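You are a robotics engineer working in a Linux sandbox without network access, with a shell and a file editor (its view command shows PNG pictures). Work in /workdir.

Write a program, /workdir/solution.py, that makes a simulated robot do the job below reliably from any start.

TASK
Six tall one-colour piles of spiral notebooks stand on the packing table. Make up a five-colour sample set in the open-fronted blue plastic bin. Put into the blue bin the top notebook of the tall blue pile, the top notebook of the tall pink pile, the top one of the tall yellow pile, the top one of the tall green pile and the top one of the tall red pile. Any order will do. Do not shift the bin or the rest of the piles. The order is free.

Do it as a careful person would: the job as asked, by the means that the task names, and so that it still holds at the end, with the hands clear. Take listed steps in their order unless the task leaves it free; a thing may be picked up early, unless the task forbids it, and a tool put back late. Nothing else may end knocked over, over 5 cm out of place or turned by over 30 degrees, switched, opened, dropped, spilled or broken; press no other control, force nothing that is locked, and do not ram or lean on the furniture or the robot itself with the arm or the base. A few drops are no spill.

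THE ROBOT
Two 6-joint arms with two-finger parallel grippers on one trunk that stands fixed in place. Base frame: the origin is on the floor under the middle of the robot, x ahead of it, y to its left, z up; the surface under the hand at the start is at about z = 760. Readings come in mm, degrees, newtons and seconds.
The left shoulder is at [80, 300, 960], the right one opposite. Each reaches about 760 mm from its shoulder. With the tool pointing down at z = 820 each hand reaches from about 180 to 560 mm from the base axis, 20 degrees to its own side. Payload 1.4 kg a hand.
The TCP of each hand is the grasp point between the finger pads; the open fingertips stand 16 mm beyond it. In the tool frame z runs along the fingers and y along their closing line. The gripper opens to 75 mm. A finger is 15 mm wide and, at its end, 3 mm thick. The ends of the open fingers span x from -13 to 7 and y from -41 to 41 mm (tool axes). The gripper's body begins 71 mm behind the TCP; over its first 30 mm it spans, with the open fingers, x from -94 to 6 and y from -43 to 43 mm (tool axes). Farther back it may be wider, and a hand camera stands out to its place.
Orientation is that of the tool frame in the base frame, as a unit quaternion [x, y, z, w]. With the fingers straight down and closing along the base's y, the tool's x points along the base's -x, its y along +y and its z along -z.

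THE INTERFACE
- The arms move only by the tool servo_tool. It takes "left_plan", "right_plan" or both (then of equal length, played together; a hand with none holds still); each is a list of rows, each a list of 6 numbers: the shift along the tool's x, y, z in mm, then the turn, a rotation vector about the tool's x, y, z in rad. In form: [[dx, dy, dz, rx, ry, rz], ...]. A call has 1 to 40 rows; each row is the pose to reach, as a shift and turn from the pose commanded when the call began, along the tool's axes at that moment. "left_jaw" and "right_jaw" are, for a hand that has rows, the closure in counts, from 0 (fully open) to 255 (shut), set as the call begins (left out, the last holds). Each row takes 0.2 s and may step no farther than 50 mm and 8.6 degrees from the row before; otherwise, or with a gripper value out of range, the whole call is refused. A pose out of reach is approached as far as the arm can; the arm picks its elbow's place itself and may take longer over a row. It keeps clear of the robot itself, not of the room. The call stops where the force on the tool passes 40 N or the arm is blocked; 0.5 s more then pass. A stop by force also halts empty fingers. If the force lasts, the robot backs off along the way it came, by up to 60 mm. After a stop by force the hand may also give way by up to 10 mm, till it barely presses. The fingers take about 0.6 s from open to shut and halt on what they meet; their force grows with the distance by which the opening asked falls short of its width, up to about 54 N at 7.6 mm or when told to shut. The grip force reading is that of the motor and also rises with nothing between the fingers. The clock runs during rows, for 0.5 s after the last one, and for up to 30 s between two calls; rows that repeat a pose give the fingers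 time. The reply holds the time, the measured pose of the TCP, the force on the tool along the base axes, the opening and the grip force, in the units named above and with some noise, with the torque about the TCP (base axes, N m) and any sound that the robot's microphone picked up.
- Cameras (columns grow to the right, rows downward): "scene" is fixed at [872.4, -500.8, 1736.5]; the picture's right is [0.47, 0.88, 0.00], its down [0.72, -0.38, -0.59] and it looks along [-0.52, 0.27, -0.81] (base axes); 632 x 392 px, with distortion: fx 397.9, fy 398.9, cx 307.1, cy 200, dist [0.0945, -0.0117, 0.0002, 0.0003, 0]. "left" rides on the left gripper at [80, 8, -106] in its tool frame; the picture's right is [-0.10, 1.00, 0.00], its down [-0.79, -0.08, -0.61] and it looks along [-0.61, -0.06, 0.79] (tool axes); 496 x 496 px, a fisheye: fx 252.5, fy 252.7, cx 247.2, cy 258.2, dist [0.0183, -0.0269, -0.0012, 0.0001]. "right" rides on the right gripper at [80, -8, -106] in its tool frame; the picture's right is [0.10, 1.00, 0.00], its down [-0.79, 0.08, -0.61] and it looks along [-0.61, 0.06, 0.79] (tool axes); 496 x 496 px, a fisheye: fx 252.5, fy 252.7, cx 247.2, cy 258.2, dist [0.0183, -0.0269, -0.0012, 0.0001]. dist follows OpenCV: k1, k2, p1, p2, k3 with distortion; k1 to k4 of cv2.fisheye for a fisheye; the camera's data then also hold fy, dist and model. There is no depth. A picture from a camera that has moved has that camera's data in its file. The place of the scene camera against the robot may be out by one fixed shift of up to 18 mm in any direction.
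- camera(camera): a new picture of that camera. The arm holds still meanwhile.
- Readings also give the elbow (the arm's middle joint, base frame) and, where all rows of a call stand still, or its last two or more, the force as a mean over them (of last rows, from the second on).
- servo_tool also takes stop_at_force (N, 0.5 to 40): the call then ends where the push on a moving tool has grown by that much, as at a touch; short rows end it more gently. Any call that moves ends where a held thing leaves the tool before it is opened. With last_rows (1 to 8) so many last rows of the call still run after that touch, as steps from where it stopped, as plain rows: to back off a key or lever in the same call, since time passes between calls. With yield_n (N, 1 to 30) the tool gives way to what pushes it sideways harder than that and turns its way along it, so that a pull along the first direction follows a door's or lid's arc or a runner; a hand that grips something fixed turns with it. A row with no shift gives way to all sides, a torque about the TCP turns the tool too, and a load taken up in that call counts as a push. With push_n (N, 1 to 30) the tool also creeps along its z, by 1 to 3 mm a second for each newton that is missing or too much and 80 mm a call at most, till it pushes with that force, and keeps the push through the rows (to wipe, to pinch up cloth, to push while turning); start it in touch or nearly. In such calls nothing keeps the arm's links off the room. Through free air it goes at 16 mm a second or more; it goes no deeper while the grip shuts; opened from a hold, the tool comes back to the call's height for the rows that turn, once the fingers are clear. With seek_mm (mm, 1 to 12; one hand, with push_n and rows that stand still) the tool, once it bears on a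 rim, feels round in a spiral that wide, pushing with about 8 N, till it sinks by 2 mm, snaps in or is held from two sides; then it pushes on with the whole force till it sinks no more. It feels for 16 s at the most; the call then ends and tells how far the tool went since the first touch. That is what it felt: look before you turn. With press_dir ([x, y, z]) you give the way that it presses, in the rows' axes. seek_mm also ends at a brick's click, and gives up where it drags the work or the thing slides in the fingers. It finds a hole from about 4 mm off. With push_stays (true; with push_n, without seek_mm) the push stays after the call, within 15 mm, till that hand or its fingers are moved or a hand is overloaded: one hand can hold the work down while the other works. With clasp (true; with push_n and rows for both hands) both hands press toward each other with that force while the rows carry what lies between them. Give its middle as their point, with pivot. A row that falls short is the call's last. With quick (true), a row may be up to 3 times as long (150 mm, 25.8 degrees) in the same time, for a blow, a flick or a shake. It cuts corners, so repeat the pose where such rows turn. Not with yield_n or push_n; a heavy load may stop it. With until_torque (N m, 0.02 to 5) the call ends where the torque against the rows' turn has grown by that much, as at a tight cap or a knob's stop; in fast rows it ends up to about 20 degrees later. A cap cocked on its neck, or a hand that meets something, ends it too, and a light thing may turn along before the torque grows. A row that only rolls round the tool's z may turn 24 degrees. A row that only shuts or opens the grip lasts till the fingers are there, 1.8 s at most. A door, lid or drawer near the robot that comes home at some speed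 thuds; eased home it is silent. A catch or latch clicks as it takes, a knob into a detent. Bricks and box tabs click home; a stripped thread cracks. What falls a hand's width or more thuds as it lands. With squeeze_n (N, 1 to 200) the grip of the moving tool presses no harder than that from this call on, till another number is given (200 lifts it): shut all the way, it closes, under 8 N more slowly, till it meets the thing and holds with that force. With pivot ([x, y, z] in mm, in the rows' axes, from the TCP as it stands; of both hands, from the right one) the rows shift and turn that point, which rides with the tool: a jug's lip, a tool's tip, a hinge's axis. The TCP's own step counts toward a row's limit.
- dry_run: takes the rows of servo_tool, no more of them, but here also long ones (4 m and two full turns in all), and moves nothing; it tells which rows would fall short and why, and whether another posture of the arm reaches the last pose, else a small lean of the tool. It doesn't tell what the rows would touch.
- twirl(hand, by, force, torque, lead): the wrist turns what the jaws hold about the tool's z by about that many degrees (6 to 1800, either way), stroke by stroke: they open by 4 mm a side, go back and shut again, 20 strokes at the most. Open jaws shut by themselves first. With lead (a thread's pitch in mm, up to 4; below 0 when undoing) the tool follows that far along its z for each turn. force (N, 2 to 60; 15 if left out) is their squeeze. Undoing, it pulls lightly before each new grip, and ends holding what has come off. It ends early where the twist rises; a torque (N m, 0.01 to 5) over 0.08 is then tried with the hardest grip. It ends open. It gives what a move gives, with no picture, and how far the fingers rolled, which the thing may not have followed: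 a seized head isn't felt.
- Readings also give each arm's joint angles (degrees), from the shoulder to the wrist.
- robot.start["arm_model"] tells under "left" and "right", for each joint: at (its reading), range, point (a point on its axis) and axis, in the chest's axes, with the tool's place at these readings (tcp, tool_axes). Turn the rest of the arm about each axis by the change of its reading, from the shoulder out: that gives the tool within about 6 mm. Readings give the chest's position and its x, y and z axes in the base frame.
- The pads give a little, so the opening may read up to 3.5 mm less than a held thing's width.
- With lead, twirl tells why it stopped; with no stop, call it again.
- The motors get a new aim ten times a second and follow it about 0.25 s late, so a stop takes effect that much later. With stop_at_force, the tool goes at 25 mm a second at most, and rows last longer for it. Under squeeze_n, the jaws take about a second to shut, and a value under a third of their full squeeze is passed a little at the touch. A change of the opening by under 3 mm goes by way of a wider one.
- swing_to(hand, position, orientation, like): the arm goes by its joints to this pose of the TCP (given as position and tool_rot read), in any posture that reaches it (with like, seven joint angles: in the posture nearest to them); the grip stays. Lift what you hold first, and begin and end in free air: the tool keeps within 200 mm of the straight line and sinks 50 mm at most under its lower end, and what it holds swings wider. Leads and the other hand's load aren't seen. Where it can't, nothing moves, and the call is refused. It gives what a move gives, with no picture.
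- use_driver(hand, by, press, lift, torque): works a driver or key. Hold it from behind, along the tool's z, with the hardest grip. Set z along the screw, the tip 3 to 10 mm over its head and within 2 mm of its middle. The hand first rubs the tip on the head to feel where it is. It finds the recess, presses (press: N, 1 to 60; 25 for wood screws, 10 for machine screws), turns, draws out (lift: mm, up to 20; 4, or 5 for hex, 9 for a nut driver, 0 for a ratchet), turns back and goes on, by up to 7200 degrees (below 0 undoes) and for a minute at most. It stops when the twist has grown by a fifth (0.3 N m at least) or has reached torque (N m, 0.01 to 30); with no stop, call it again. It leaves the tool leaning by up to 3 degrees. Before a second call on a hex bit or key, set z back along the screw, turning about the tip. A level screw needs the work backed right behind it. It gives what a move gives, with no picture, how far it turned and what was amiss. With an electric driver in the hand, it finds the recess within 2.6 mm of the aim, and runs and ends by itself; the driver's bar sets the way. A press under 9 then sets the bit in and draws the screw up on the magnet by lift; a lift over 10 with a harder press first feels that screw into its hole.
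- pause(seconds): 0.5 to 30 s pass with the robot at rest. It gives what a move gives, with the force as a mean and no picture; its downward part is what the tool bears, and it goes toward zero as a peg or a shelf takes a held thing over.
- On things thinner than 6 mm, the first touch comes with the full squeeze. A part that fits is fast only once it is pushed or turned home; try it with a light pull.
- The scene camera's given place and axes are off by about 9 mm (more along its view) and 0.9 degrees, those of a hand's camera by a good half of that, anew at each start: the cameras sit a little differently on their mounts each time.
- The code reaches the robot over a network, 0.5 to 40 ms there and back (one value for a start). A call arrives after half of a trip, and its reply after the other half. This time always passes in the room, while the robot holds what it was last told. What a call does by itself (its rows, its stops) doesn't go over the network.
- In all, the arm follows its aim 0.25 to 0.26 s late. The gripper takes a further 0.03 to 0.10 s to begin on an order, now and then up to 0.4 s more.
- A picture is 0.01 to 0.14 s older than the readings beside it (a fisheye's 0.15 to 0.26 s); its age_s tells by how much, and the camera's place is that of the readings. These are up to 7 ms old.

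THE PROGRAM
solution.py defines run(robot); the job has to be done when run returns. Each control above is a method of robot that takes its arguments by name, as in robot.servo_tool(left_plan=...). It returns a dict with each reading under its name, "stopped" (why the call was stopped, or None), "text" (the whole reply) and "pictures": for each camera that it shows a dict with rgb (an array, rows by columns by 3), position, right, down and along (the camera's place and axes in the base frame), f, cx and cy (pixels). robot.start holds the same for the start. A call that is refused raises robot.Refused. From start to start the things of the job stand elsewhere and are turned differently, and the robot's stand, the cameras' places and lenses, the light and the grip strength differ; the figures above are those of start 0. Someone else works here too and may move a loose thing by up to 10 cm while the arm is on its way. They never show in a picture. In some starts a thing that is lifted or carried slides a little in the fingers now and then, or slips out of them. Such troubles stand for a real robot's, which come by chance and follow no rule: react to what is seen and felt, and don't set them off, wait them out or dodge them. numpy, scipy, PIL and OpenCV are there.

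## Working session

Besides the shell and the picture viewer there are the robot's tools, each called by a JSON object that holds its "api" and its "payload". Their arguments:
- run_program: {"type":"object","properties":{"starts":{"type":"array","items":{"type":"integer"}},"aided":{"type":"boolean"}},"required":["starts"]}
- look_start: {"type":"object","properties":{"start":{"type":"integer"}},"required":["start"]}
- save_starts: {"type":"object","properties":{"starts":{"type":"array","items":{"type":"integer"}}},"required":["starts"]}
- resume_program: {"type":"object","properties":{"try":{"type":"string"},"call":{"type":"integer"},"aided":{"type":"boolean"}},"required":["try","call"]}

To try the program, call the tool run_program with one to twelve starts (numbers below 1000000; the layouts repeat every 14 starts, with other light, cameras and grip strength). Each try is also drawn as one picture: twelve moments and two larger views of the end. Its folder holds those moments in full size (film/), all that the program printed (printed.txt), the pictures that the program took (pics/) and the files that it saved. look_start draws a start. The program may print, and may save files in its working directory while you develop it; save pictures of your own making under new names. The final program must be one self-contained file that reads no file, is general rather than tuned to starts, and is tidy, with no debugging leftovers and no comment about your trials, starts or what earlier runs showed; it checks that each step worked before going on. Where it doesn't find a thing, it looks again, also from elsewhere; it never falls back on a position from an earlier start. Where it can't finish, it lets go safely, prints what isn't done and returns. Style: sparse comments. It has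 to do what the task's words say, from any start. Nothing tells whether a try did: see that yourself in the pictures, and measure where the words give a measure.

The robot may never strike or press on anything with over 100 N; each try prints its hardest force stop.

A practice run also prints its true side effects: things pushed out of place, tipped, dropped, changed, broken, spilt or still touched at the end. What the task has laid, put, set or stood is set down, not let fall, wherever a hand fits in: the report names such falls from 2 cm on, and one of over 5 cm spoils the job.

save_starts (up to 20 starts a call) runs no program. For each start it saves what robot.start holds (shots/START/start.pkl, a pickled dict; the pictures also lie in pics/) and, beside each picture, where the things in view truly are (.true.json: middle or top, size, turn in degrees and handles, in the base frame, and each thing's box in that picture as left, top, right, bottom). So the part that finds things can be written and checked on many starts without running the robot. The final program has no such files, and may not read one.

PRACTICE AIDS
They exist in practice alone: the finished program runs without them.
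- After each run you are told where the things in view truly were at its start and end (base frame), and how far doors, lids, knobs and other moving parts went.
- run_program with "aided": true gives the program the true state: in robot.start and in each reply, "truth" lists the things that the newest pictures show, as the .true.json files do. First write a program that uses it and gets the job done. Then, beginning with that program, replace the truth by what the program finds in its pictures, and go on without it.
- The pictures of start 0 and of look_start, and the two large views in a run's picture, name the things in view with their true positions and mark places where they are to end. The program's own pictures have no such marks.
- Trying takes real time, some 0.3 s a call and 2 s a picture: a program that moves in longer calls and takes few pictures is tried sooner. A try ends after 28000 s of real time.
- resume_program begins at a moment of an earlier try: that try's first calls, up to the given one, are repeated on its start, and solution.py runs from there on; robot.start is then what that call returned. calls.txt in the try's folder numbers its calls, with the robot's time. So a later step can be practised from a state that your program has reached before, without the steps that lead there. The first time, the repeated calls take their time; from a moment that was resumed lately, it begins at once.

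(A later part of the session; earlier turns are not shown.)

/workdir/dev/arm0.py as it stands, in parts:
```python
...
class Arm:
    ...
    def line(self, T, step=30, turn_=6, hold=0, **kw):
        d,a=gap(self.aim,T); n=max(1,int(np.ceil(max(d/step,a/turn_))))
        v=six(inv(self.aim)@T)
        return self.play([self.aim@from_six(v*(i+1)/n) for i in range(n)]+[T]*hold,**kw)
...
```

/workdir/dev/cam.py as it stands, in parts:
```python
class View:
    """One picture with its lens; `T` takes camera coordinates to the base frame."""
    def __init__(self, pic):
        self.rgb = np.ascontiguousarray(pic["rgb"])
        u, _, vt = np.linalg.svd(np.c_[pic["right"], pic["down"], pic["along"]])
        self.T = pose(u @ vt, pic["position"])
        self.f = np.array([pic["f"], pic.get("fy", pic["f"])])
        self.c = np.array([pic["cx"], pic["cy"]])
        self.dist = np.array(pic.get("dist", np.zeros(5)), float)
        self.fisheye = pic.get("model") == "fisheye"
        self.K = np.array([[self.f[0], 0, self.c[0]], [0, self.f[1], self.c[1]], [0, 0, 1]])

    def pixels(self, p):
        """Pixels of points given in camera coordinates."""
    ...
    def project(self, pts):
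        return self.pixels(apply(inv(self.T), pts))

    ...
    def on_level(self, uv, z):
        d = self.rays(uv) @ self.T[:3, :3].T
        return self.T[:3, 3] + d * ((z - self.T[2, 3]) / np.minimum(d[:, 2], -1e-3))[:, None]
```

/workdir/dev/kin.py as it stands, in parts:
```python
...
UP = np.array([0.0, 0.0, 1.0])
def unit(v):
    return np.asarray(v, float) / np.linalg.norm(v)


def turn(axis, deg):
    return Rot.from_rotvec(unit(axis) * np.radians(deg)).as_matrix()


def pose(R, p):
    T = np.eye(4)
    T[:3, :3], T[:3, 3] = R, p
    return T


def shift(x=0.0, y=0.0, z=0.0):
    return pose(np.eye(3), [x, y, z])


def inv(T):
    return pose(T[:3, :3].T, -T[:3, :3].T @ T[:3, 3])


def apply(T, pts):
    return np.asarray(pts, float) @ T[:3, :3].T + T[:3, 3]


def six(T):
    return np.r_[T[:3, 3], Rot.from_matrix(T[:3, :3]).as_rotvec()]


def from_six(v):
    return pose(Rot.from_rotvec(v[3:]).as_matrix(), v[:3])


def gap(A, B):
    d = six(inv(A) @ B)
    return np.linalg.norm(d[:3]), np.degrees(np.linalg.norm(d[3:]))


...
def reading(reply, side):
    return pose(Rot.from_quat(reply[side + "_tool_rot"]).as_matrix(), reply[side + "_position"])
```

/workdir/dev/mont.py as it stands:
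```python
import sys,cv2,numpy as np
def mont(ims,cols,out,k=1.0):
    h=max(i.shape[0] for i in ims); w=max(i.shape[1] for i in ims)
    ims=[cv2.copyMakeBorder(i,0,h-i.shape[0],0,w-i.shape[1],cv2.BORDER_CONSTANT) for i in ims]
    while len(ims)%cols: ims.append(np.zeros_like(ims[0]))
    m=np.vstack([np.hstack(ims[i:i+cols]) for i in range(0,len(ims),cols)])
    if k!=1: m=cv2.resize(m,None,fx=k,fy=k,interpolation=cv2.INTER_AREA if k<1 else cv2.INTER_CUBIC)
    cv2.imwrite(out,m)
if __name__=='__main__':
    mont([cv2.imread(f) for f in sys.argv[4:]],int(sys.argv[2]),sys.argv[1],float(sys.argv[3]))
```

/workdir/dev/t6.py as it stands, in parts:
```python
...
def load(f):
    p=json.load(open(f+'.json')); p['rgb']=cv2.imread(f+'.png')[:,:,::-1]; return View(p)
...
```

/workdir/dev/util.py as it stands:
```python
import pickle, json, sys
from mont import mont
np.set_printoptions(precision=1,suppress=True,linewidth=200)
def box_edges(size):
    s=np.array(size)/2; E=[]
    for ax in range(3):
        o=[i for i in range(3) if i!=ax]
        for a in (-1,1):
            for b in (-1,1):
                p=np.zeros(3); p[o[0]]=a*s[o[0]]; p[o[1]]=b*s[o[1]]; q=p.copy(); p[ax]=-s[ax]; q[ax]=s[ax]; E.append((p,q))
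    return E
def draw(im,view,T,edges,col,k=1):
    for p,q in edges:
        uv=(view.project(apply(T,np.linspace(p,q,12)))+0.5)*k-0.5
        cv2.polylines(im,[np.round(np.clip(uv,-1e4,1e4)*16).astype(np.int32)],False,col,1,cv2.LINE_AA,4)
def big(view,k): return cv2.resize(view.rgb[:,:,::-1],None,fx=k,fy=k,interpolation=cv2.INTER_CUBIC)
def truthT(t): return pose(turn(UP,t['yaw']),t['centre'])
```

View /workdir/tmp/a.png

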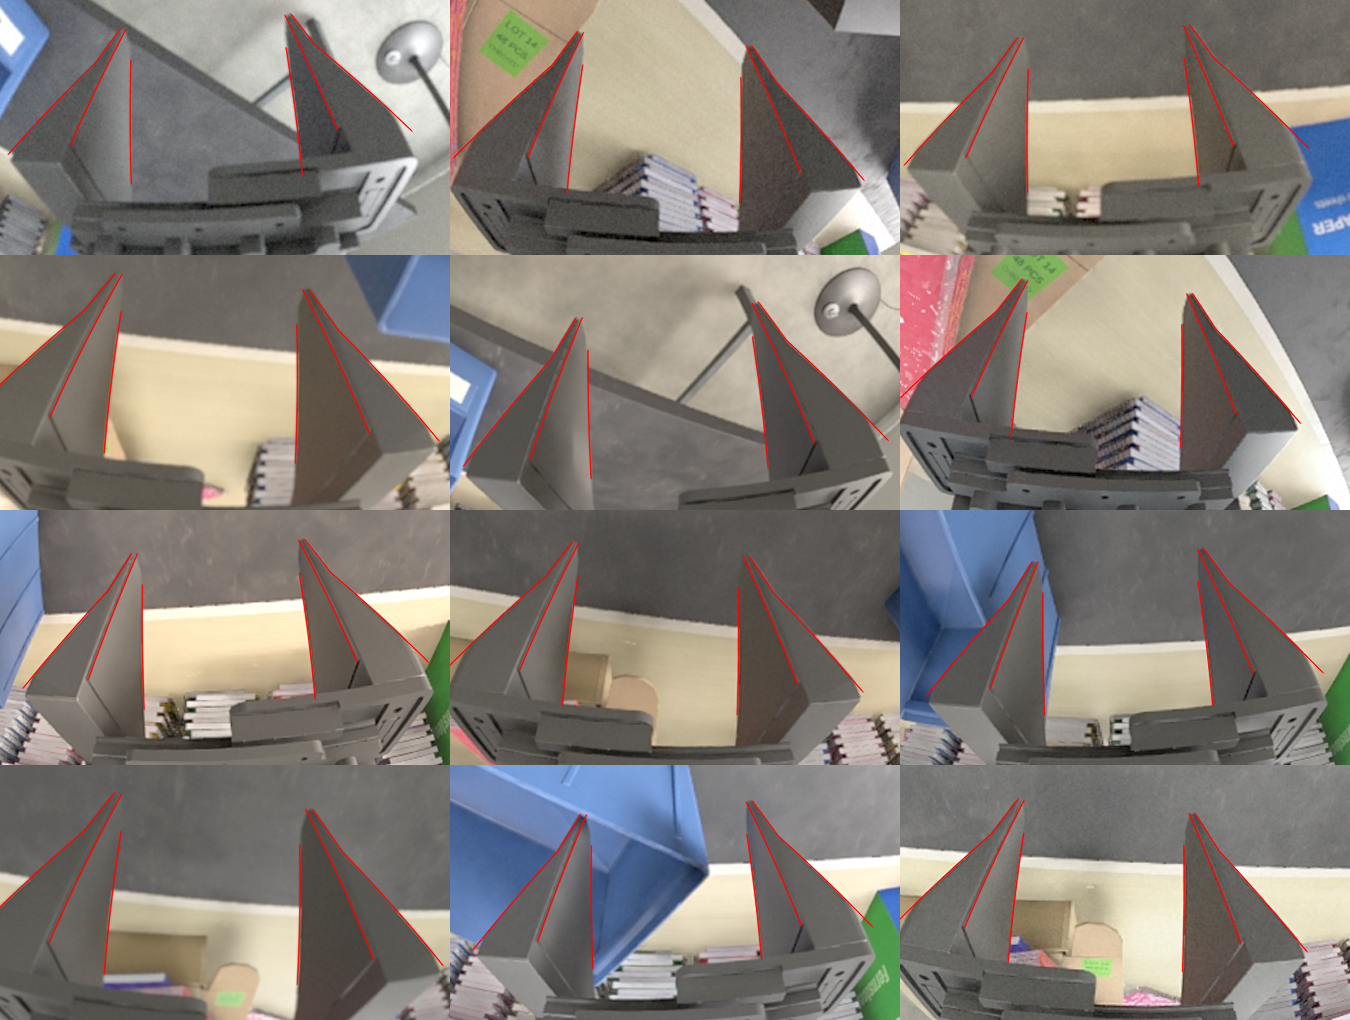

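```bash
cd /workdir/dev && cat > see.py <<'EOF'


def sample(image, uv):
    flat = uv.reshape(-1, uv.shape[-2], 2).astype(np.float32)
    return cv2.remap(image, flat, None, cv2.INTER_LINEAR).reshape(uv.shape[:-1] + image.shape[2:])


def blur(image, sigma):
    return cv2.GaussianBlur(image.astype(np.float32), (0, 0), sigma)


def gradients(image):
    return cv2.Sobel(image, -1, 1, 0) / 8, cv2.Sobel(image, -1, 0, 1) / 8


def tint(view, hue, core, rim):
    """How strongly each pixel shows this hue: fully within `core` degrees, not at all past `rim`."""
    r, g, b = np.moveaxis(blur(view.rgb, 0.5), -1, 0)
    u, v = r - (g + b) / 2, 0.866 * (g - b)
    off = np.abs((np.degrees(np.arctan2(v, u)) - hue + 180) % 360 - 180)
    return (np.hypot(u, v) * np.clip((rim - off) / (rim - core), 0, 1)).astype(np.float32)


def along_lines(lines, spacing):
    points, directions = [], []
    for a, b in np.array(lines, float):
        n = max(2, int(np.linalg.norm(b - a) / spacing))
        points.append(a + (b - a) * ((np.arange(n) + 0.5) / n)[:, None])
        directions.append(np.tile(unit(b - a), (n, 1)))
    return np.vstack(points), np.vstack(directions)


def with_normals(view, T, points, directions):
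    """Pixels and image normals of edge points; T takes them to camera coordinates."""
    uv = view.pixels(apply(T, points))
    t = view.pixels(apply(T, points + directions)) - uv
    return uv, t[:, ::-1] * [1, -1] / np.maximum(np.linalg.norm(t, axis=1, keepdims=True), 1e-9)


def flow(view, T, points):
    """Pixel motion of points for each mm and degree that their frame T moves."""
    base = view.pixels(apply(T, points))
    steps = np.diag([1, 1, 1] + [np.radians(1)] * 3) * 0.1
    return np.stack([(view.pixels(apply(T @ from_six(s), points)) - base) * 10 for s in steps], -1)


def moved(T, step):
    return T @ from_six(np.r_[step[:3], np.radians(step[3:])])


def offset(A, B):
    d = six(inv(A) @ B)
    return np.r_[d[:3], np.degrees(d[3:])]


def solve_step(J, residual, weight, drift, spread):
    """One Gauss-Newton step with a prior; `drift` is how far the pose has left the prior."""
    stiff = 1 / np.square(spread)
    H = (J.T * weight) @ J + np.diag(stiff)
    return np.linalg.solve(H, (J.T * weight) @ residual - stiff * drift)


def nearest_edge(response, uv, normals, reach):
    """Signed distance to the best edge along each normal, and its strength."""
    o = np.arange(-reach, reach + 0.01, 0.25)
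    r = response(uv[:, None] + o[:, None] * normals[:, None], normals[:, None])
    j = (r * np.exp(-0.5 * (o / reach) ** 2)).argmax(1)
    return o[j], r[np.arange(len(j)), j] * (np.abs(o[j]) < reach)


class HandCamera:
    """Keeps the camera's true place on the gripper, found from the outline of the open fingers."""
    OUTER = [(4.7, 40.3, 16), (5.3, 44.6, -11.2), (6.3, 59.9, -51)]
    PAD_NEAR = [(4.3, 37.5, 16), (5.9, 40.6, -56)]
    PAD_FAR = [(-10.1, 37.4, 10.5), (-49.4, 39.8, -34.2)]

    def __init__(self, picture, tool):
        self.given = inv(tool) @ View(picture).T
        self.mount = self.given
        self.edges = []
        lines = np.array([self.OUTER[:2], self.OUTER[1:], self.PAD_NEAR, self.PAD_FAR])
        self.points, self.directions = along_lines(np.r_[lines, lines * [1, -1, 1]], 3.0)

    def response(self, uv, n):
        each = [np.linalg.norm(sample(gx, uv) * n[..., :1] + sample(gy, uv) * n[..., 1:], axis=-1)
                for gx, gy in self.edges]
        return np.mean(np.sqrt(np.minimum(each, 1.0)), 0) ** 2

    def calibrate(self, view):
        self.edges.append(gradients(blur(np.sqrt(view.rgb + 8.0), 1.0)))
        T0 = inv(self.given)
        _, n = with_normals(view, T0, self.points, self.directions)
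        grid = np.mgrid[-10.5:11:1.5, -10.5:11:1.5, -22:23:2.0].reshape(3, -1).T
        uv = view.pixels(apply(T0, self.points) + grid[:, None])
        T = shift(*grid[np.sqrt(self.response(uv, n[None])).mean(1).argmax()]) @ T0
        for reach in (4, 3, 2, 2, 2, 2):
            uv, n = with_normals(view, T, self.points, self.directions)
            miss, strength = nearest_edge(self.response, uv, n, reach)
            weight = np.minimum(strength / 0.3, 1) ** 2 / (1 + (miss / 0.8) ** 2)
            J = np.einsum("ni,nij->nj", n, flow(view, T, self.points))
            T = moved(T, solve_step(J, miss, weight, offset(T0, T), [8, 8, 8, 0.3, 0.3, 0.3]))
        self.mount = inv(T)

    def view(self, picture, tool, opening):
        view = View(picture)
        if opening > 74 and len(self.edges) < 5:
            self.calibrate(view)
        view.T = tool @ self.mount
        y, seen = opening / 2, inv(self.mount)
        finger = np.array([(5, y - 1, 17), (5, y + 4, 17), (-10, y - 1, 12), (-65, y, -55), (7, y + 28, -58),
                           (7, y, -64), (-20, y + 28, -101)])
        body = np.array([(7, s * 62, z) for s in (-1, 1) for z in (-62, -85, -125)] + [(7, 0, -62), (0, 0, -150)])
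        hidden = np.zeros(view.rgb.shape[:2], np.uint8)
        for part in (finger, finger * [1, -1, 1], body):
            cv2.fillConvexPoly(hidden, cv2.convexHull(view.pixels(apply(seen, part)).astype(np.int32)), 1)
        rows, columns = np.indices(hidden.shape)
        hidden[np.hypot(columns - view.c[0], rows - view.c[1]) > 1.07 * view.f[0]] = 1
        view.free = 1.0 - cv2.dilate(hidden, np.ones((5, 5), np.uint8)).astype(np.float32)
        return view


# A notebook's frame: x from the label end to the far end, y away from the spiral, origin on the cover.
BOOK_LOW, BOOK_HIGH = np.array([-62.5, -35.0, -8.0]), np.array([62.5, 41.0, 0.0])
LENGTH, THICK = 125.0, 8.0
HUES = {"blue": (205, 8, 18), "pink": (333, 8, 18), "yellow": (52, 9, 20), "green": (136, 18, 45),
        "red": (358, 8, 18)}


def cover_print(colour):
    """Colour strength of a cover at 4 px a mm; rows run along y and columns along x."""
    art = np.ones((304, 500), np.float32)
    ink = 0.7 if colour == "yellow" else 0.2

    def px(x, y):
        return int(round(4 * (x + 62.5))), int(round(4 * (y + 35)))

    for y in np.arange(-35, 40, 7.6):
        for end in (-1, 1):
            tooth = [px(62.5 * end, y), px(54.5 * end, y + 3.8), px(62.5 * end, y + 7.6)]
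            cv2.fillConvexPoly(art, np.array(tooth), 0.72)
    for x in np.arange(-56.5, 58, 6.27):
        cv2.circle(art, px(x, -30.7), 5, 0.05, -1)
        cv2.line(art, px(x, -30.7), px(x + 1, -35), 0.15, 4)
    cv2.rectangle(art, px(-26, -18), px(0, 31), ink, 3)
    for low, high, density in ((px(-21.8, -11), px(-13.2, 23.5), 0.5), (px(-7.6, -13), px(-4.6, 25.5), 0.3)):
        cv2.rectangle(art, low, high, 1 - density * (1 - ink), -1)
    return blur(art, 1.5)


def fit_notebook(view, colour, guess, spread, scales=(3.0, 2.0, 1.2, 0.8)):
    """Aligns a drawn notebook with the picture; gives its pose and how well the two agree (0 to 1)."""
    art, camera = cover_print(colour), inv(view.T)
    corners = np.array([(x, y, 0) for x in (-62.5, 0, 62.5) for y in (-35, 41)])
    uv = view.project(apply(guess, corners))
    zoom = min(1.0, np.ptp(uv, axis=0).max() / 110)
    low = np.maximum(uv.min(0) - 26 * zoom, 0).astype(int)
    high = np.minimum(uv.max(0) + 26 * zoom, view.rgb.shape[1::-1]).astype(int)
    if (high - low).min() < 16 or np.ptp(uv, axis=0).max() > 330:
        return guess, 0.0
    window = np.s_[low[1]:high[1], low[0]:high[0]]
    seen, free = tint(view, *HUES[colour])[window], view.free[window]
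    fine = np.stack(np.meshgrid(*[np.arange(a, b, 0.5) - 0.25 for a, b in zip(low, high)]), -1)
    rays = view.rays(fine).reshape(fine.shape[:2] + (3,)).astype(np.float32)

    def halve(image):
        return cv2.resize(image.astype(np.float32), seen.shape[::-1], interpolation=cv2.INTER_AREA)

    def draw(T):
        eye = inv(camera @ T).astype(np.float32)
        d = rays @ eye[:3, :3].T + 1e-9
        a, b = (BOOK_LOW - eye[:3, 3]).astype(np.float32) / d, (BOOK_HIGH - eye[:3, 3]).astype(np.float32) / d
        enter, leave = np.minimum(a, b).max(-1), np.maximum(a, b).min(-1)
        hit = (enter < leave) & (enter > 0)
        spot = np.clip(eye[:3, 3] + d * np.where(hit, enter, np.abs(b[..., 2]))[..., None], BOOK_LOW, BOOK_HIGH)
        cover = hit & (spot[..., 2] > -0.01)
        shade = cover * sample(art, np.clip(4 * (spot[..., :2] - BOOK_LOW[:2]) - 0.5, 0, [499, 303]))
        return halve(shade), halve(hit), halve(spot)

    T, score = guess, 0.0
    for scale in scales:
        sigma = max(0.7, scale * zoom)
        target = blur(seen, np.sqrt(sigma ** 2 - 0.4))
        for _ in range(4):
            shade, solid, spot = draw(T)
            distance = cv2.distanceTransform((solid < 0.5).astype(np.uint8), cv2.DIST_L2, 3)
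            use = (distance < 1 + sigma) & (free > 0.5)
            if (use & (shade > 0.5)).sum() < 150:
                return T, 0.0
            outside = (distance > 1.5 * sigma) * free
            behind = blur(seen * outside, 2 * sigma) / np.maximum(blur(outside, 2 * sigma), 1e-3)
            behind = np.minimum(behind, np.median(seen[shade > 0.5])) * (1 - solid)
            light = [blur(shade * k, sigma) for k in (1, spot[..., 0] / 60, spot[..., 1] / 40)]
            light.append(blur(solid, sigma))
            A, rest = np.stack([k[use] for k in light], 1), (target - blur(behind, sigma))[use]
            gain = np.linalg.solve(A.T @ A + np.diag([1e-3, 1, 1, 0.02 * len(A)]), A.T @ rest)
            if gain[0] < 12:
                return T, 0.0
            model = sum(g * k for g, k in zip(gain, light)) + blur(behind, sigma)
            error = (target - model)[use] / gain[0]
            slope = np.stack([g[use] for g in gradients(model.astype(np.float32))], 1) / gain[0]
            J = -np.einsum("ni,nij->nj", slope, flow(view, camera @ T, spot[use]))
            weight = 1 / (1 + (error / (0.35 if scale > 1.5 else 0.15)) ** 2) / (0.3 * sigma) ** 2
            T = moved(T, 1.3 * solve_step(J, error, weight, offset(guess, T), spread))
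        detail = [(k - blur(k, 4 * sigma))[use] for k in (target, model)]
        score = np.corrcoef(*detail)[0, 1] * min(1.0, 1.3 * (solid * free).sum() / solid.sum())
    return T, float(score)


def notebook_places(view, colour, centre, radius, heights, headings, count):
    """The likeliest level poses of a cover, from the picture laid flat at each height."""
    step, size = 2.5, int(2 * (radius + 85) / 2.5)
    art = np.pad(cv2.resize(cover_print(colour), (50, 30), interpolation=cv2.INTER_AREA), 3)
    art = blur(art, 0.8)
    seen = tint(view, *HUES[colour]) * view.free
    grid = (np.indices((size, size))[::-1].transpose(1, 2, 0) - (size - 1) / 2) * step
    found = []
    for heading in headings:
        for z in heights:
            T = pose(turn(UP, heading), [centre[0], centre[1], z])
            flat = blur(sample(seen, view.project(apply(T, np.dstack([grid, 0 * grid[..., 0]])))), 0.8)
            match = cv2.matchTemplate(flat, art, cv2.TM_CCOEFF_NORMED)
            match *= np.clip(cv2.matchTemplate(flat, art, cv2.TM_CCORR) / art.sum() / 70, 0, 1)
            peaks = (match == cv2.dilate(match, np.ones((9, 9), np.uint8))) & (match > 0.3)
            for row, column in np.argwhere(peaks):
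                x, y = grid[row, column] + (np.array(art.shape[::-1]) - 1) / 2 * step
                found.append((match[row, column], T @ shift(x, y - 3, 0)))
    best = []
    for score, T in sorted(found, key=lambda f: -f[0]):
        if all(gap(T, other)[0] > 14 or gap(T, other)[1] > 25 for _, other in best):
            best.append((score, T))
            if len(best) == count:
                break
    return best


# The bin's frame: x from the open front to the back wall, origin under the middle of its floor.
BIN_LONG, BIN_WIDE, BIN_TALL, BIN_LIP, BIN_FLOOR = 116.5, 73.5, 125.0, 65.0, 4.0
BIN_HUE = (224, 9, 17)


def bin_walls():
    a, b, h = BIN_LONG, BIN_WIDE, BIN_TALL
    walls = [[(-a, s * b, 0), (a, s * b, 0), (a, s * b, h), (-a, s * b, h)] for s in (-1, 1)]
    walls += [[(x, -b, 0), (x, b, 0), (x, b, z), (x, -b, z)] for x, z in ((a, h), (-a, BIN_LIP))]
    return np.array(walls + [[(-a, -b, 0), (a, -b, 0), (a, b, 0), (-a, b, 0)]], float)


def bin_outline(view, T):
    walls = bin_walls()
    t = np.linspace(0, 1, 8, endpoint=False)[:, None]
    rims = walls[:, :, None] + (np.roll(walls, -1, 1) - walls)[:, :, None] * t
    mask = np.zeros(view.rgb.shape[:2], np.uint8)
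    for rim in view.project(apply(T, rims.reshape(len(walls), -1, 3))):
        cv2.fillPoly(mask, [np.round(np.clip(rim, -2000, 2000) * 8).astype(np.int32)], 1, shift=3)
    return mask.astype(np.float32)


def bin_blue(view):
    bright = blur(view.rgb, 0.5).max(-1)
    return np.clip((tint(view, *BIN_HUE) / (bright + 25) - 0.07) / 0.18, 0, 1).astype(np.float32)


def bin_agreement(view, blue, T):
    """Share of the drawn bin that is blue, less the share of its surround that is blue too."""
    mask = bin_outline(view, T)
    if (mask * view.free).sum() < 400:
        return 0.0
    width = 2 * int(np.sqrt(mask.sum()) / 14) + 3
    ring = (cv2.dilate(mask, np.ones((width, width), np.uint8)) - mask) * view.free
    mask *= view.free
    return float((blue * mask).sum() / mask.sum() - (blue * ring).sum() / max(ring.sum(), 1))


def fit_bin(view, blue, guess, spread, reaches=(24, 18, 12, 8, 5, 4, 3, 3)):
    """Draws the bin's outline onto the blue in the picture; gives its pose and the share of outline met."""
    walls = bin_walls()[:4]
    points, directions = along_lines([(w[i - 1], w[i]) for w in walls for i in range(4)], 5.0)
    points[:, 2] -= BIN_TALL / 2
    gx, gy = gradients(blur(blue, 1.0))
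    clear = cv2.erode(view.free, np.ones((5, 5), np.uint8), borderValue=0)
    up, camera = shift(0, 0, BIN_TALL / 2), inv(view.T)
    T, met = guess @ up, 0.0

    def response(uv, n):
        return -(sample(gx, uv) * n[..., 0] + sample(gy, uv) * n[..., 1]) * sample(clear, uv)

    for reach in reaches:
        mask = bin_outline(view, T @ inv(up))
        uv, n = with_normals(view, camera @ T, points, directions)
        outward = sample(mask, uv - 2.5 * n) - sample(mask, uv + 2.5 * n)
        use = (np.abs(outward) > 0.8) & (sample(clear, uv) > 0.99)
        if use.sum() < 20:
            return guess, 0.0
        n = n[use] * np.sign(outward[use])[:, None]
        miss, strength = nearest_edge(response, uv[use], n, reach)
        weight = np.clip(strength / 0.15, 0, 1) / (1 + (miss / max(1.0, reach / 2.5)) ** 2) / max(2.0, reach / 2) ** 2
        J = np.einsum("ni,nij->nj", n, flow(view, camera @ T, points[use]))
        T = moved(T, solve_step(J, miss, weight, offset(guess @ up, T), spread))
        met = np.mean((strength > 0.06) & (np.abs(miss) < 2))
    return T @ inv(up), float(met)


def find_bin(view, level, spread):
    """Looks for the bin all over a picture, standing at about this height."""
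    blue = bin_blue(view)
    solid = cv2.morphologyEx((blue * view.free > 0.5).astype(np.uint8), cv2.MORPH_OPEN, np.ones((3, 3), np.uint8))
    _, _, stats, middles = cv2.connectedComponentsWithStats(cv2.dilate(solid, np.ones((7, 7), np.uint8)))
    best = None, 0.0
    for i in 1 + np.argsort(-stats[1:, cv2.CC_STAT_AREA])[:2]:
        x, y, _ = view.on_level(middles[i], level + BIN_TALL / 2)[0]
        if stats[i, cv2.CC_STAT_AREA] < 800 or np.hypot(x, y) > 900:
            continue
        for heading in range(0, 360, 30):
            T, _ = fit_bin(view, blue, pose(turn(UP, heading), [x, y, level]), spread)
            T, met = fit_bin(view, blue, pose(turn(UP, heading_of(T)), [T[0, 3], T[1, 3], level]), spread, (8, 5, 3, 3))
            score = met * bin_agreement(view, blue, T)
            if score > best[1]:
                best = T, score
    return best


def heading_of(T):
    return np.degrees(np.arctan2(T[1, 0], T[0, 0]))
EOF
python3 - <<'EOF'
s=open('cam.py').read()
s=s.replace("        self.K = np.array","        self.free = np.ones(self.rgb.shape[:2], np.float32)\n        self.K = np.array")
open('cam.py','w').write(s)
EOF
cat >> util.py <<'EOF'
def loadpic(f):
    p=json.load(open(f+'.json')); p['rgb']=cv2.imread(f+'.png')[:,:,::-1].copy(); return p
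BOOK_E=[(np.array(a)+[0,3,-4],np.array(b)+[0,3,-4]) for a,b in box_edges([125,76,8])]
def BIN_E(): return [(w[i-1],w[i]) for w in bin_walls()[:4] for i in range(4)]
def truth(i):
    th=json.load(open(f'../shots/{i}/pics/000_scene.true.json'))['things']
    b=[t for t in th if t['name']=='parts bin'][0]
    nb=[t for t in th if t['name']=='spiral notebook'][:5]
    B={c:pose(turn(UP,t['yaw']-90),np.array(t['centre'])+[0,0,4]) for c,t in zip(['blue','pink','yellow','red','green'],nb)}
    return B,pose(turn(UP,b['yaw']+90),b['centre'][:2]+[760])
LAY=[0,1,2,3,5,6,7,8,9,10,12,13]
EOF
cat > t9.py <<'EOF'
exec(open('kin.py').read()+open('cam.py').read()+open('see.py').read()+open('util.py').read())
import time
ims=[]
for i in LAY:
    s=pickle.load(open(f'../shots/{i}/start.pkl','rb')); v=View(s['pictures']['scene']); B,Tb=truth(i); im=big(v,1)
    t=time.time(); T,sc=find_bin(v,760,[60,60,10,1,1,40]); print(i,'bin %.2f'%sc,offset(Tb,T),'%.1fs'%(time.time()-t)); draw(im,v,T,BIN_E(),(0,255,255))
    out=''
    for c in HUES:
        f=notebook_places(v,c,(600,-100),600,[910],range(0,180,10),3)
        out+=' '+c[0]+' '+' '.join('%.2f:%.0f/%.0f'%(a,gap(b,B[c])[0],gap(b,B[c])[1]) for a,b in f)+' |'
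        for a,b in f[:1]: draw(im,v,b,BOOK_E,(255,255,255))
    print('   ',out,'%.1fs'%(time.time()-t)); ims.append(im)
mont(ims,3,'../tmp/a.png',0.8)
EOF
python3 t9.py
```

```text
0 bin 0.90 [16.5 22.8 -7.6  2.5 -1.  -1.3] 0.6s
     b 0.85:22/175 0.67:45/175 0.52:19/155 | p 0.83:22/175 0.69:248/55 0.67:45/175 | y 0.89:28/175 0.56:24/155 0.48:28/145 | g 0.87:25/175 0.63:43/175 0.53:24/155 | r 0.87:27/175 0.55:49/165 0.53:26/155 | 2.9s
1 bin 0.94 [11.3 -7.5  1.  -0.1  0.2 -1.8] 0.3s
     b 0.91:16/0 0.72:8/170 0.72:25/0 | p 0.90:14/0 0.71:26/0 0.71:8/170 | y 0.90:13/0 0.79:21/0 0.75:10/170 | g 0.91:14/0 0.76:23/0 0.73:10/170 | r 0.83:21/0 0.67:18/170 0.64:790/20 | 2.6s
2 bin 0.88 [-18.4  -7.8  -4.7  -0.4   0.   -0.5] 0.5s
     b 0.89:13/175 0.60:25/175 0.54:15/155 | p 0.87:15/175 0.63:21/175 0.51:14/155 | y 0.93:11/175 0.68:24/175 0.58:11/155 | g 0.89:23/175 0.61:16/175 0.53:27/155 | r 0.88:32/175 0.70:24/175 0.60:710/55 | 2.9s
3 bin 0.50 [-16.3  18.9  -6.6   1.6  -0.   -2.3] 0.5s
     b 0.95:10/0 0.72:16/170 0.69:29/0 | p 0.93:12/0 0.73:30/0 0.69:19/170 | y 0.95:11/0 0.79:16/170 0.76:27/0 | g 0.30:299/110 | r 0.92:44/0 0.76:50/170 0.65:57/170 | 2.8s
5 bin 0.86 [15.   6.8 14.8 -0.2 -1.2  1.1] 0.5s
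     b 0.93:12/0 0.75:18/170 0.58:35/0 | p 0.89:12/0 0.71:18/170 0.63:36/10 | y 0.95:15/0 0.79:20/170 0.74:32/0 | g 0.97:16/0 0.75:21/170 0.67:27/0 | r 0.96:25/0 0.76:31/170 0.67:32/0 | 3.2s
6 bin 0.74 [  8.4  15.9 -18.1  -0.9   0.5   1.4] 0.6s
     b 0.85:11/0 0.79:9/0 0.74:364/90 | p 0.84:11/0 0.82:8/0 0.62:16/170 | y 0.88:12/0 0.72:10/170 0.56:560/20 | g 0.84:17/0 0.69:23/170 0.67:21/170 | r 0.87:28/0 0.72:31/0 0.69:32/170 | 3.0s
7 bin 0.74 [ -2.7  -4.4 -20.7  -0.5   0.6   0.9] 0.3s
     b 0.85:24/0 0.72:30/170 0.66:464/90 | p 0.86:19/0 0.70:27/170 0.58:27/20 | y 0.88:25/0 0.77:30/170 0.52:25/30 | g 0.90:14/0 0.73:18/170 0.50:14/30 | r 0.89:19/0 0.74:672/110 0.68:22/170 | 2.5s
8 bin 0.95 [-8.1 21.6  0.8  0.1 -0.3 -1.2] 0.5s
     b 0.94:13/0 0.73:18/170 0.71:13/0 | p 0.90:13/0 0.78:13/0 0.70:17/170 | y 0.91:18/0 0.80:16/0 0.78:15/170 | g 0.36:302/110 0.30:302/60 | r 0.58:53/140 0.56:52/110 0.48:52/170 | 2.8s
9 bin 0.75 [-4.7 -8.7 -7.1 -1.8 -0.8  1.2] 0.3s
     b 0.85:3/0 0.72:348/90 0.63:3/170 | p 0.79:10/0 0.59:17/170 0.47:43/90 | y 0.86:14/0 0.70:11/170 0.52:211/90 | g 0.88:13/0 0.74:17/170 0.54:12/30 | r 0.79:25/0 0.70:31/0 0.69:752/110 | 2.7s
10 bin 0.88 [-25.   -2.8  13.3  -0.7  -0.4  -0.6] 0.5s
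     b 0.81:23/175 0.64:44/175 0.50:57/145 | p 0.71:21/175 0.65:192/55 0.61:45/165 | y 0.85:33/175 0.79:48/175 0.54:326/55 | g 0.88:20/175 0.65:37/175 0.52:23/155 | r 0.71:21/175 0.69:635/155 0.64:642/155 | 2.8s
12 bin 0.94 [  3.8   6.4 -13.    0.1   0.2  -0.1] 0.3s
     b 0.92:13/0 0.75:18/170 0.66:43/0 | p 0.90:16/0 0.70:17/170 0.65:44/10 | y 0.90:21/0 0.77:42/0 0.74:25/170 | g 0.95:13/0 0.77:14/170 0.65:35/0 | r 0.92:19/0 0.76:19/170 0.71:679/110 | 2.5s
13 bin 0.95 [-4.8 17.7 -7.9  0.1  1.3  0.4] 0.5s
     b 0.76:371/85 0.74:17/175 0.72:16/175 | p 0.74:17/175 0.70:16/175 0.47:39/95 | y 0.82:11/175 0.74:603/175 0.65:632/95 | g 0.78:20/175 0.53:267/75 0.51:243/85 | r 0.77:32/175 0.72:37/175 0.51:51/145 | 2.8s
```

View /workdir/tmp/a.png

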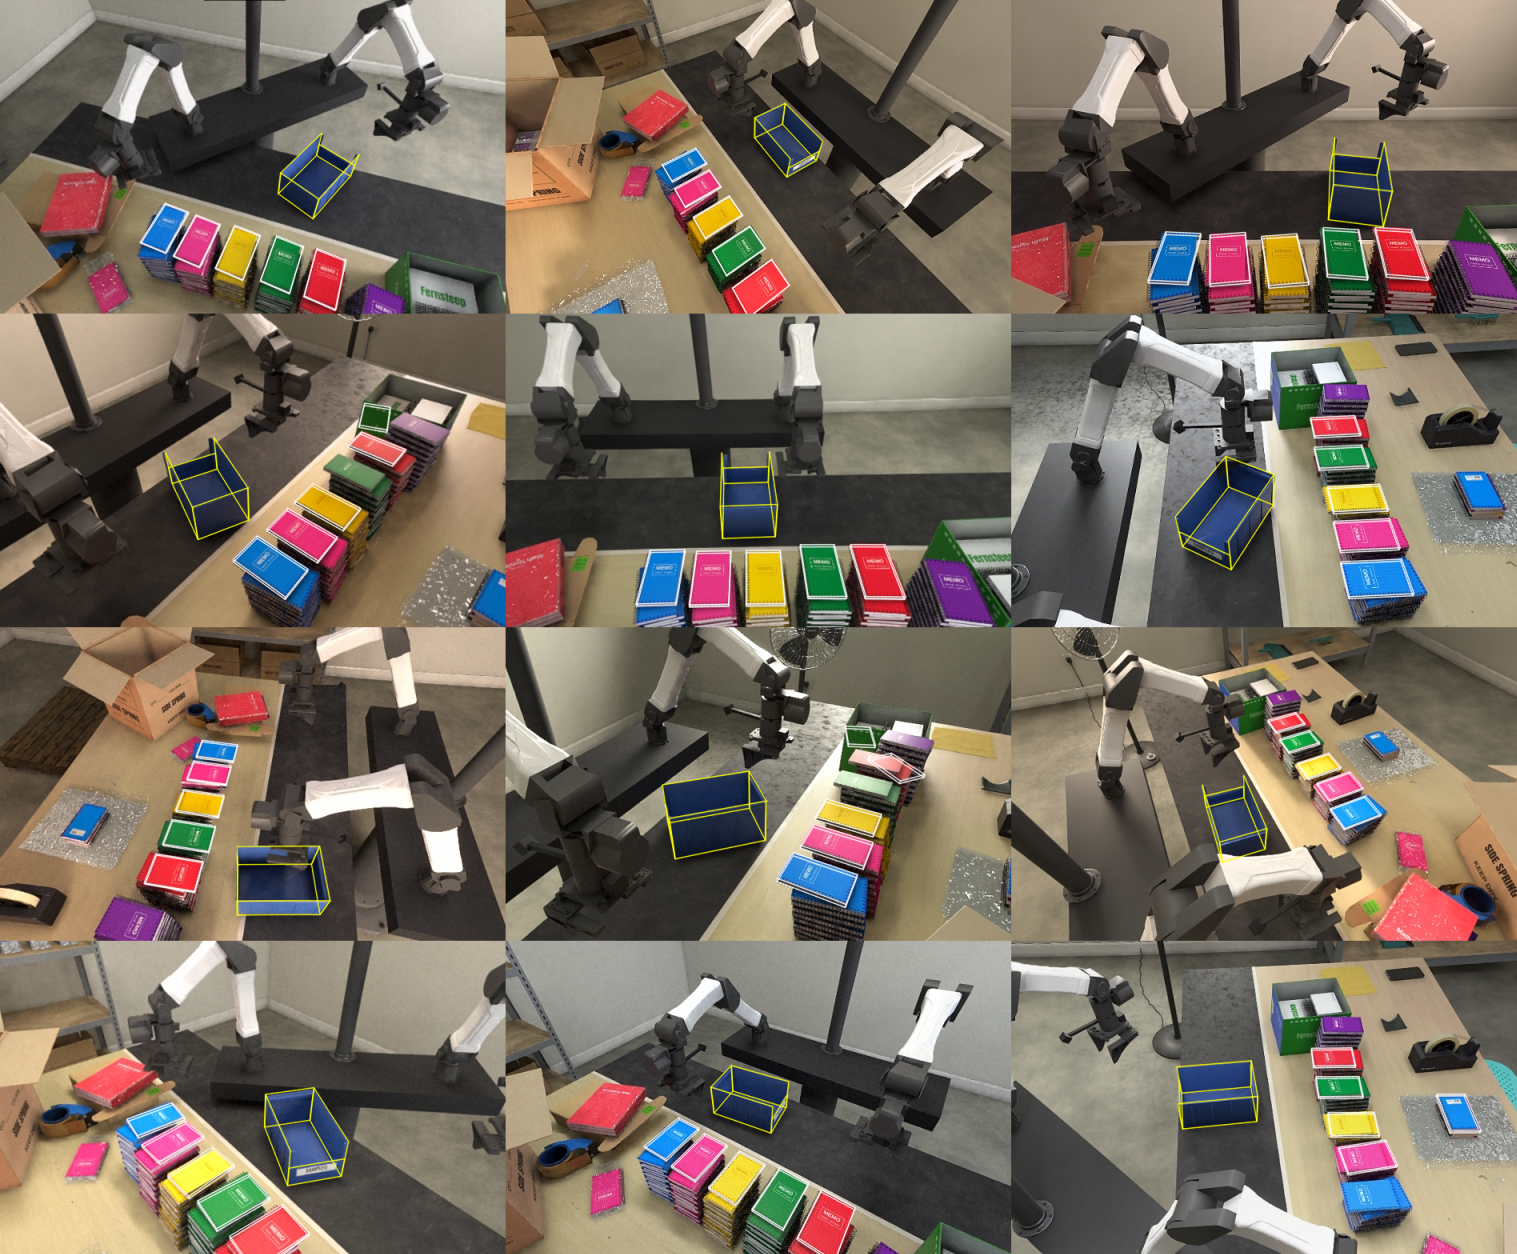

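```bash
cd /workdir/dev && cat > t10.py <<'EOF'
exec(open('kin.py').read()+open('cam.py').read()+open('see.py').read()+open('util.py').read())
import time
s=pickle.load(open('../shots/3/start.pkl','rb')); B,Tb=truth(3)
hc=HandCamera(s['pictures']['left'],reading(s,'left')); hc.view(s['pictures']['left'],reading(s,'left'),75)
ims=[]; rng=np.random.default_rng(0)
for f,c in [('004/005','yellow'),('004/008','yellow'),('004/011','yellow'),('004/047','green'),('004/051','green'),('004/054','green'),('004/090','red'),('004/093','red'),('004/096','red'),('003/045','yellow'),('003/004','pink'),('003/004','blue')]:
    p=loadpic('../runs/%s_start3/pics/%s_left'%tuple(f.split('/'))); tool=View(p).T@inv(hc.given)
    v=hc.view(p,tool,75); im=big(v,1.5); t=time.time()
    g=B[c][:3,3]+rng.normal(size=3)*[15,15,8]
    out=[]
    for sc,T in notebook_places(v,c,g,45,g[2]+np.array([-24,-12,0,12,24]),[-10,0,10],3):
        T2,s2=fit_notebook(v,c,T,[30,30,30,5,5,10]); out.append((s2,sc,T2,T))
    s2,sc,T2,T=max(out,key=lambda o:o[0])
    print(f,c,offset(hc.given,hc.mount)[:3],['%.2f>%.2f'%(o[1],o[0]) for o in out],offset(B[c],T2),'%.1fs'%(time.time()-t))
    im[cv2.resize(v.free,None,fx=1.5,fy=1.5)<.5,2]+=40
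    draw(im,v,T2,BOOK_E,(255,255,0),1.5); u=(v.project(T2[:3,3])*1.5).astype(int); u=np.clip(u,190,744-190); ims.append(im[u[1]-190:u[1]+190,u[0]-190:u[0]+190])
mont(ims,4,'../tmp/a.png')
ims=[]
for f,op in [('004/016',8),('004/020',8),('004/024',8),('004/062',8),('004/067',8),('004/085',75),('004/105',8),('004/113',75)]:
    p=loadpic('../runs/%s_start3/pics/%s_left'%tuple(f.split('/'))); tool=View(p).T@inv(hc.given)
    v=hc.view(p,tool,op); im=big(v,1); b=bin_blue(v)
    T,met=fit_bin(v,b,Tb@from_six([15,-15,5,0,0,.05]),[30,30,12,3,3,8]); print(f,'%.2f %.2f'%(met,bin_agreement(v,b,T)),offset(Tb,T))
    draw(im,v,T,BIN_E(),(0,255,255)); ims.append(im)
mont(ims,4,'../tmp/b.png',0.75)
EOF
python3 t10.py
```

```text
004/005 yellow [-4.4 -0.2 -4.8] ['0.91>0.80', '0.91>0.80', '0.84>0.80'] [ 1.5  1.2  4.   4.9 -3.3  2.8] 1.0s
004/008 yellow [-4.3  0.  -5.2] ['0.96>0.94', '0.86>0.94', '0.77>0.94'] [ 1.6 -2.2 -0.3  1.4 -0.4  1.5] 0.9s
004/011 yellow [-4.3 -0.  -5.2] ['0.94>0.92', '0.84>0.92', '0.76>0.80'] [ 4.3 -0.2 -2.3  1.2 -0.3  1.2] 1.0s
004/047 green [-4.   0.8 -6.9] ['0.91>0.64', '0.89>0.62', '0.80>0.64'] [ 0.5  3.9  1.3  0.1 -3.3  3.1] 1.0s
004/051 green [-4.   0.8 -6.9] ['0.88>0.86', '0.77>0.86', '0.63>0.86'] [ 2.7 -1.7 -5.7 -4.1 -0.1  1.6] 0.9s
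004/054 green [-4.   0.8 -6.9] ['0.81>0.82', '0.78>0.82', '0.61>0.82'] [ 4.3  0.1 -2.  -4.2 -0.5  1.8] 1.1s
004/090 red [-4.   0.8 -6.9] ['0.87>0.70', '0.86>0.47', '0.85>0.68'] [-2.4  5.5  7.   5.2 -3.3  3.1] 0.9s
004/093 red [-4.   0.8 -6.9] ['0.93>0.90', '0.87>0.90', '0.68>0.48'] [ 0.8  2.4 -1.5 -0.8  0.4  1.6] 0.9s
004/096 red [-4.   0.8 -6.9] ['0.91>0.88', '0.85>0.88', '0.62>0.70'] [ 2.2 -2.5 -2.1 -1.1  0.4  1.5] 1.0s
003/045 yellow [-4.   0.8 -6.9] ['0.96>0.81', '0.92>0.78', '0.85>0.83'] [ 4.3  4.4  6.7 -0.  -1.4  2. ] 0.9s
003/004 pink [-4.   0.8 -6.9] ['0.93>0.76', '0.89>0.75', '0.86>0.78'] [-1.3  8.1  8.5  1.6 -1.1  1.9] 0.7s
003/004 blue [-4.   0.8 -6.9] ['0.69>0.85', '0.69>0.85', '0.67>0.85'] [-9.6 25.  15.6  3.3  2.  -2.8] 0.4s
004/016 1.00 0.98 [-2.2 -9.8  4.1 -0.6  1.9  0.6]
004/020 0.96 0.85 [-0.7 -1.2  4.4  0.3 -1.5  0.9]
004/024 0.95 0.92 [ 0.7 -2.2  2.9 -0.3  1.5  0.7]
004/062 0.96 0.72 [ 2.7  0.5  6.2  0.3 -1.5  0.9]
004/067 0.96 0.82 [ 3.2 -0.8  2.4 -0.3  1.1  0.9]
004/085 0.88 0.84 [0.  3.8 8.5 0.4 0.7 0.7]
004/105 0.96 0.70 [ 4.1  1.9  6.4  0.1 -1.4  0.8]
004/113 0.97 0.80 [-3.3  0.9  4.4  0.3  0.5  1. ]
```

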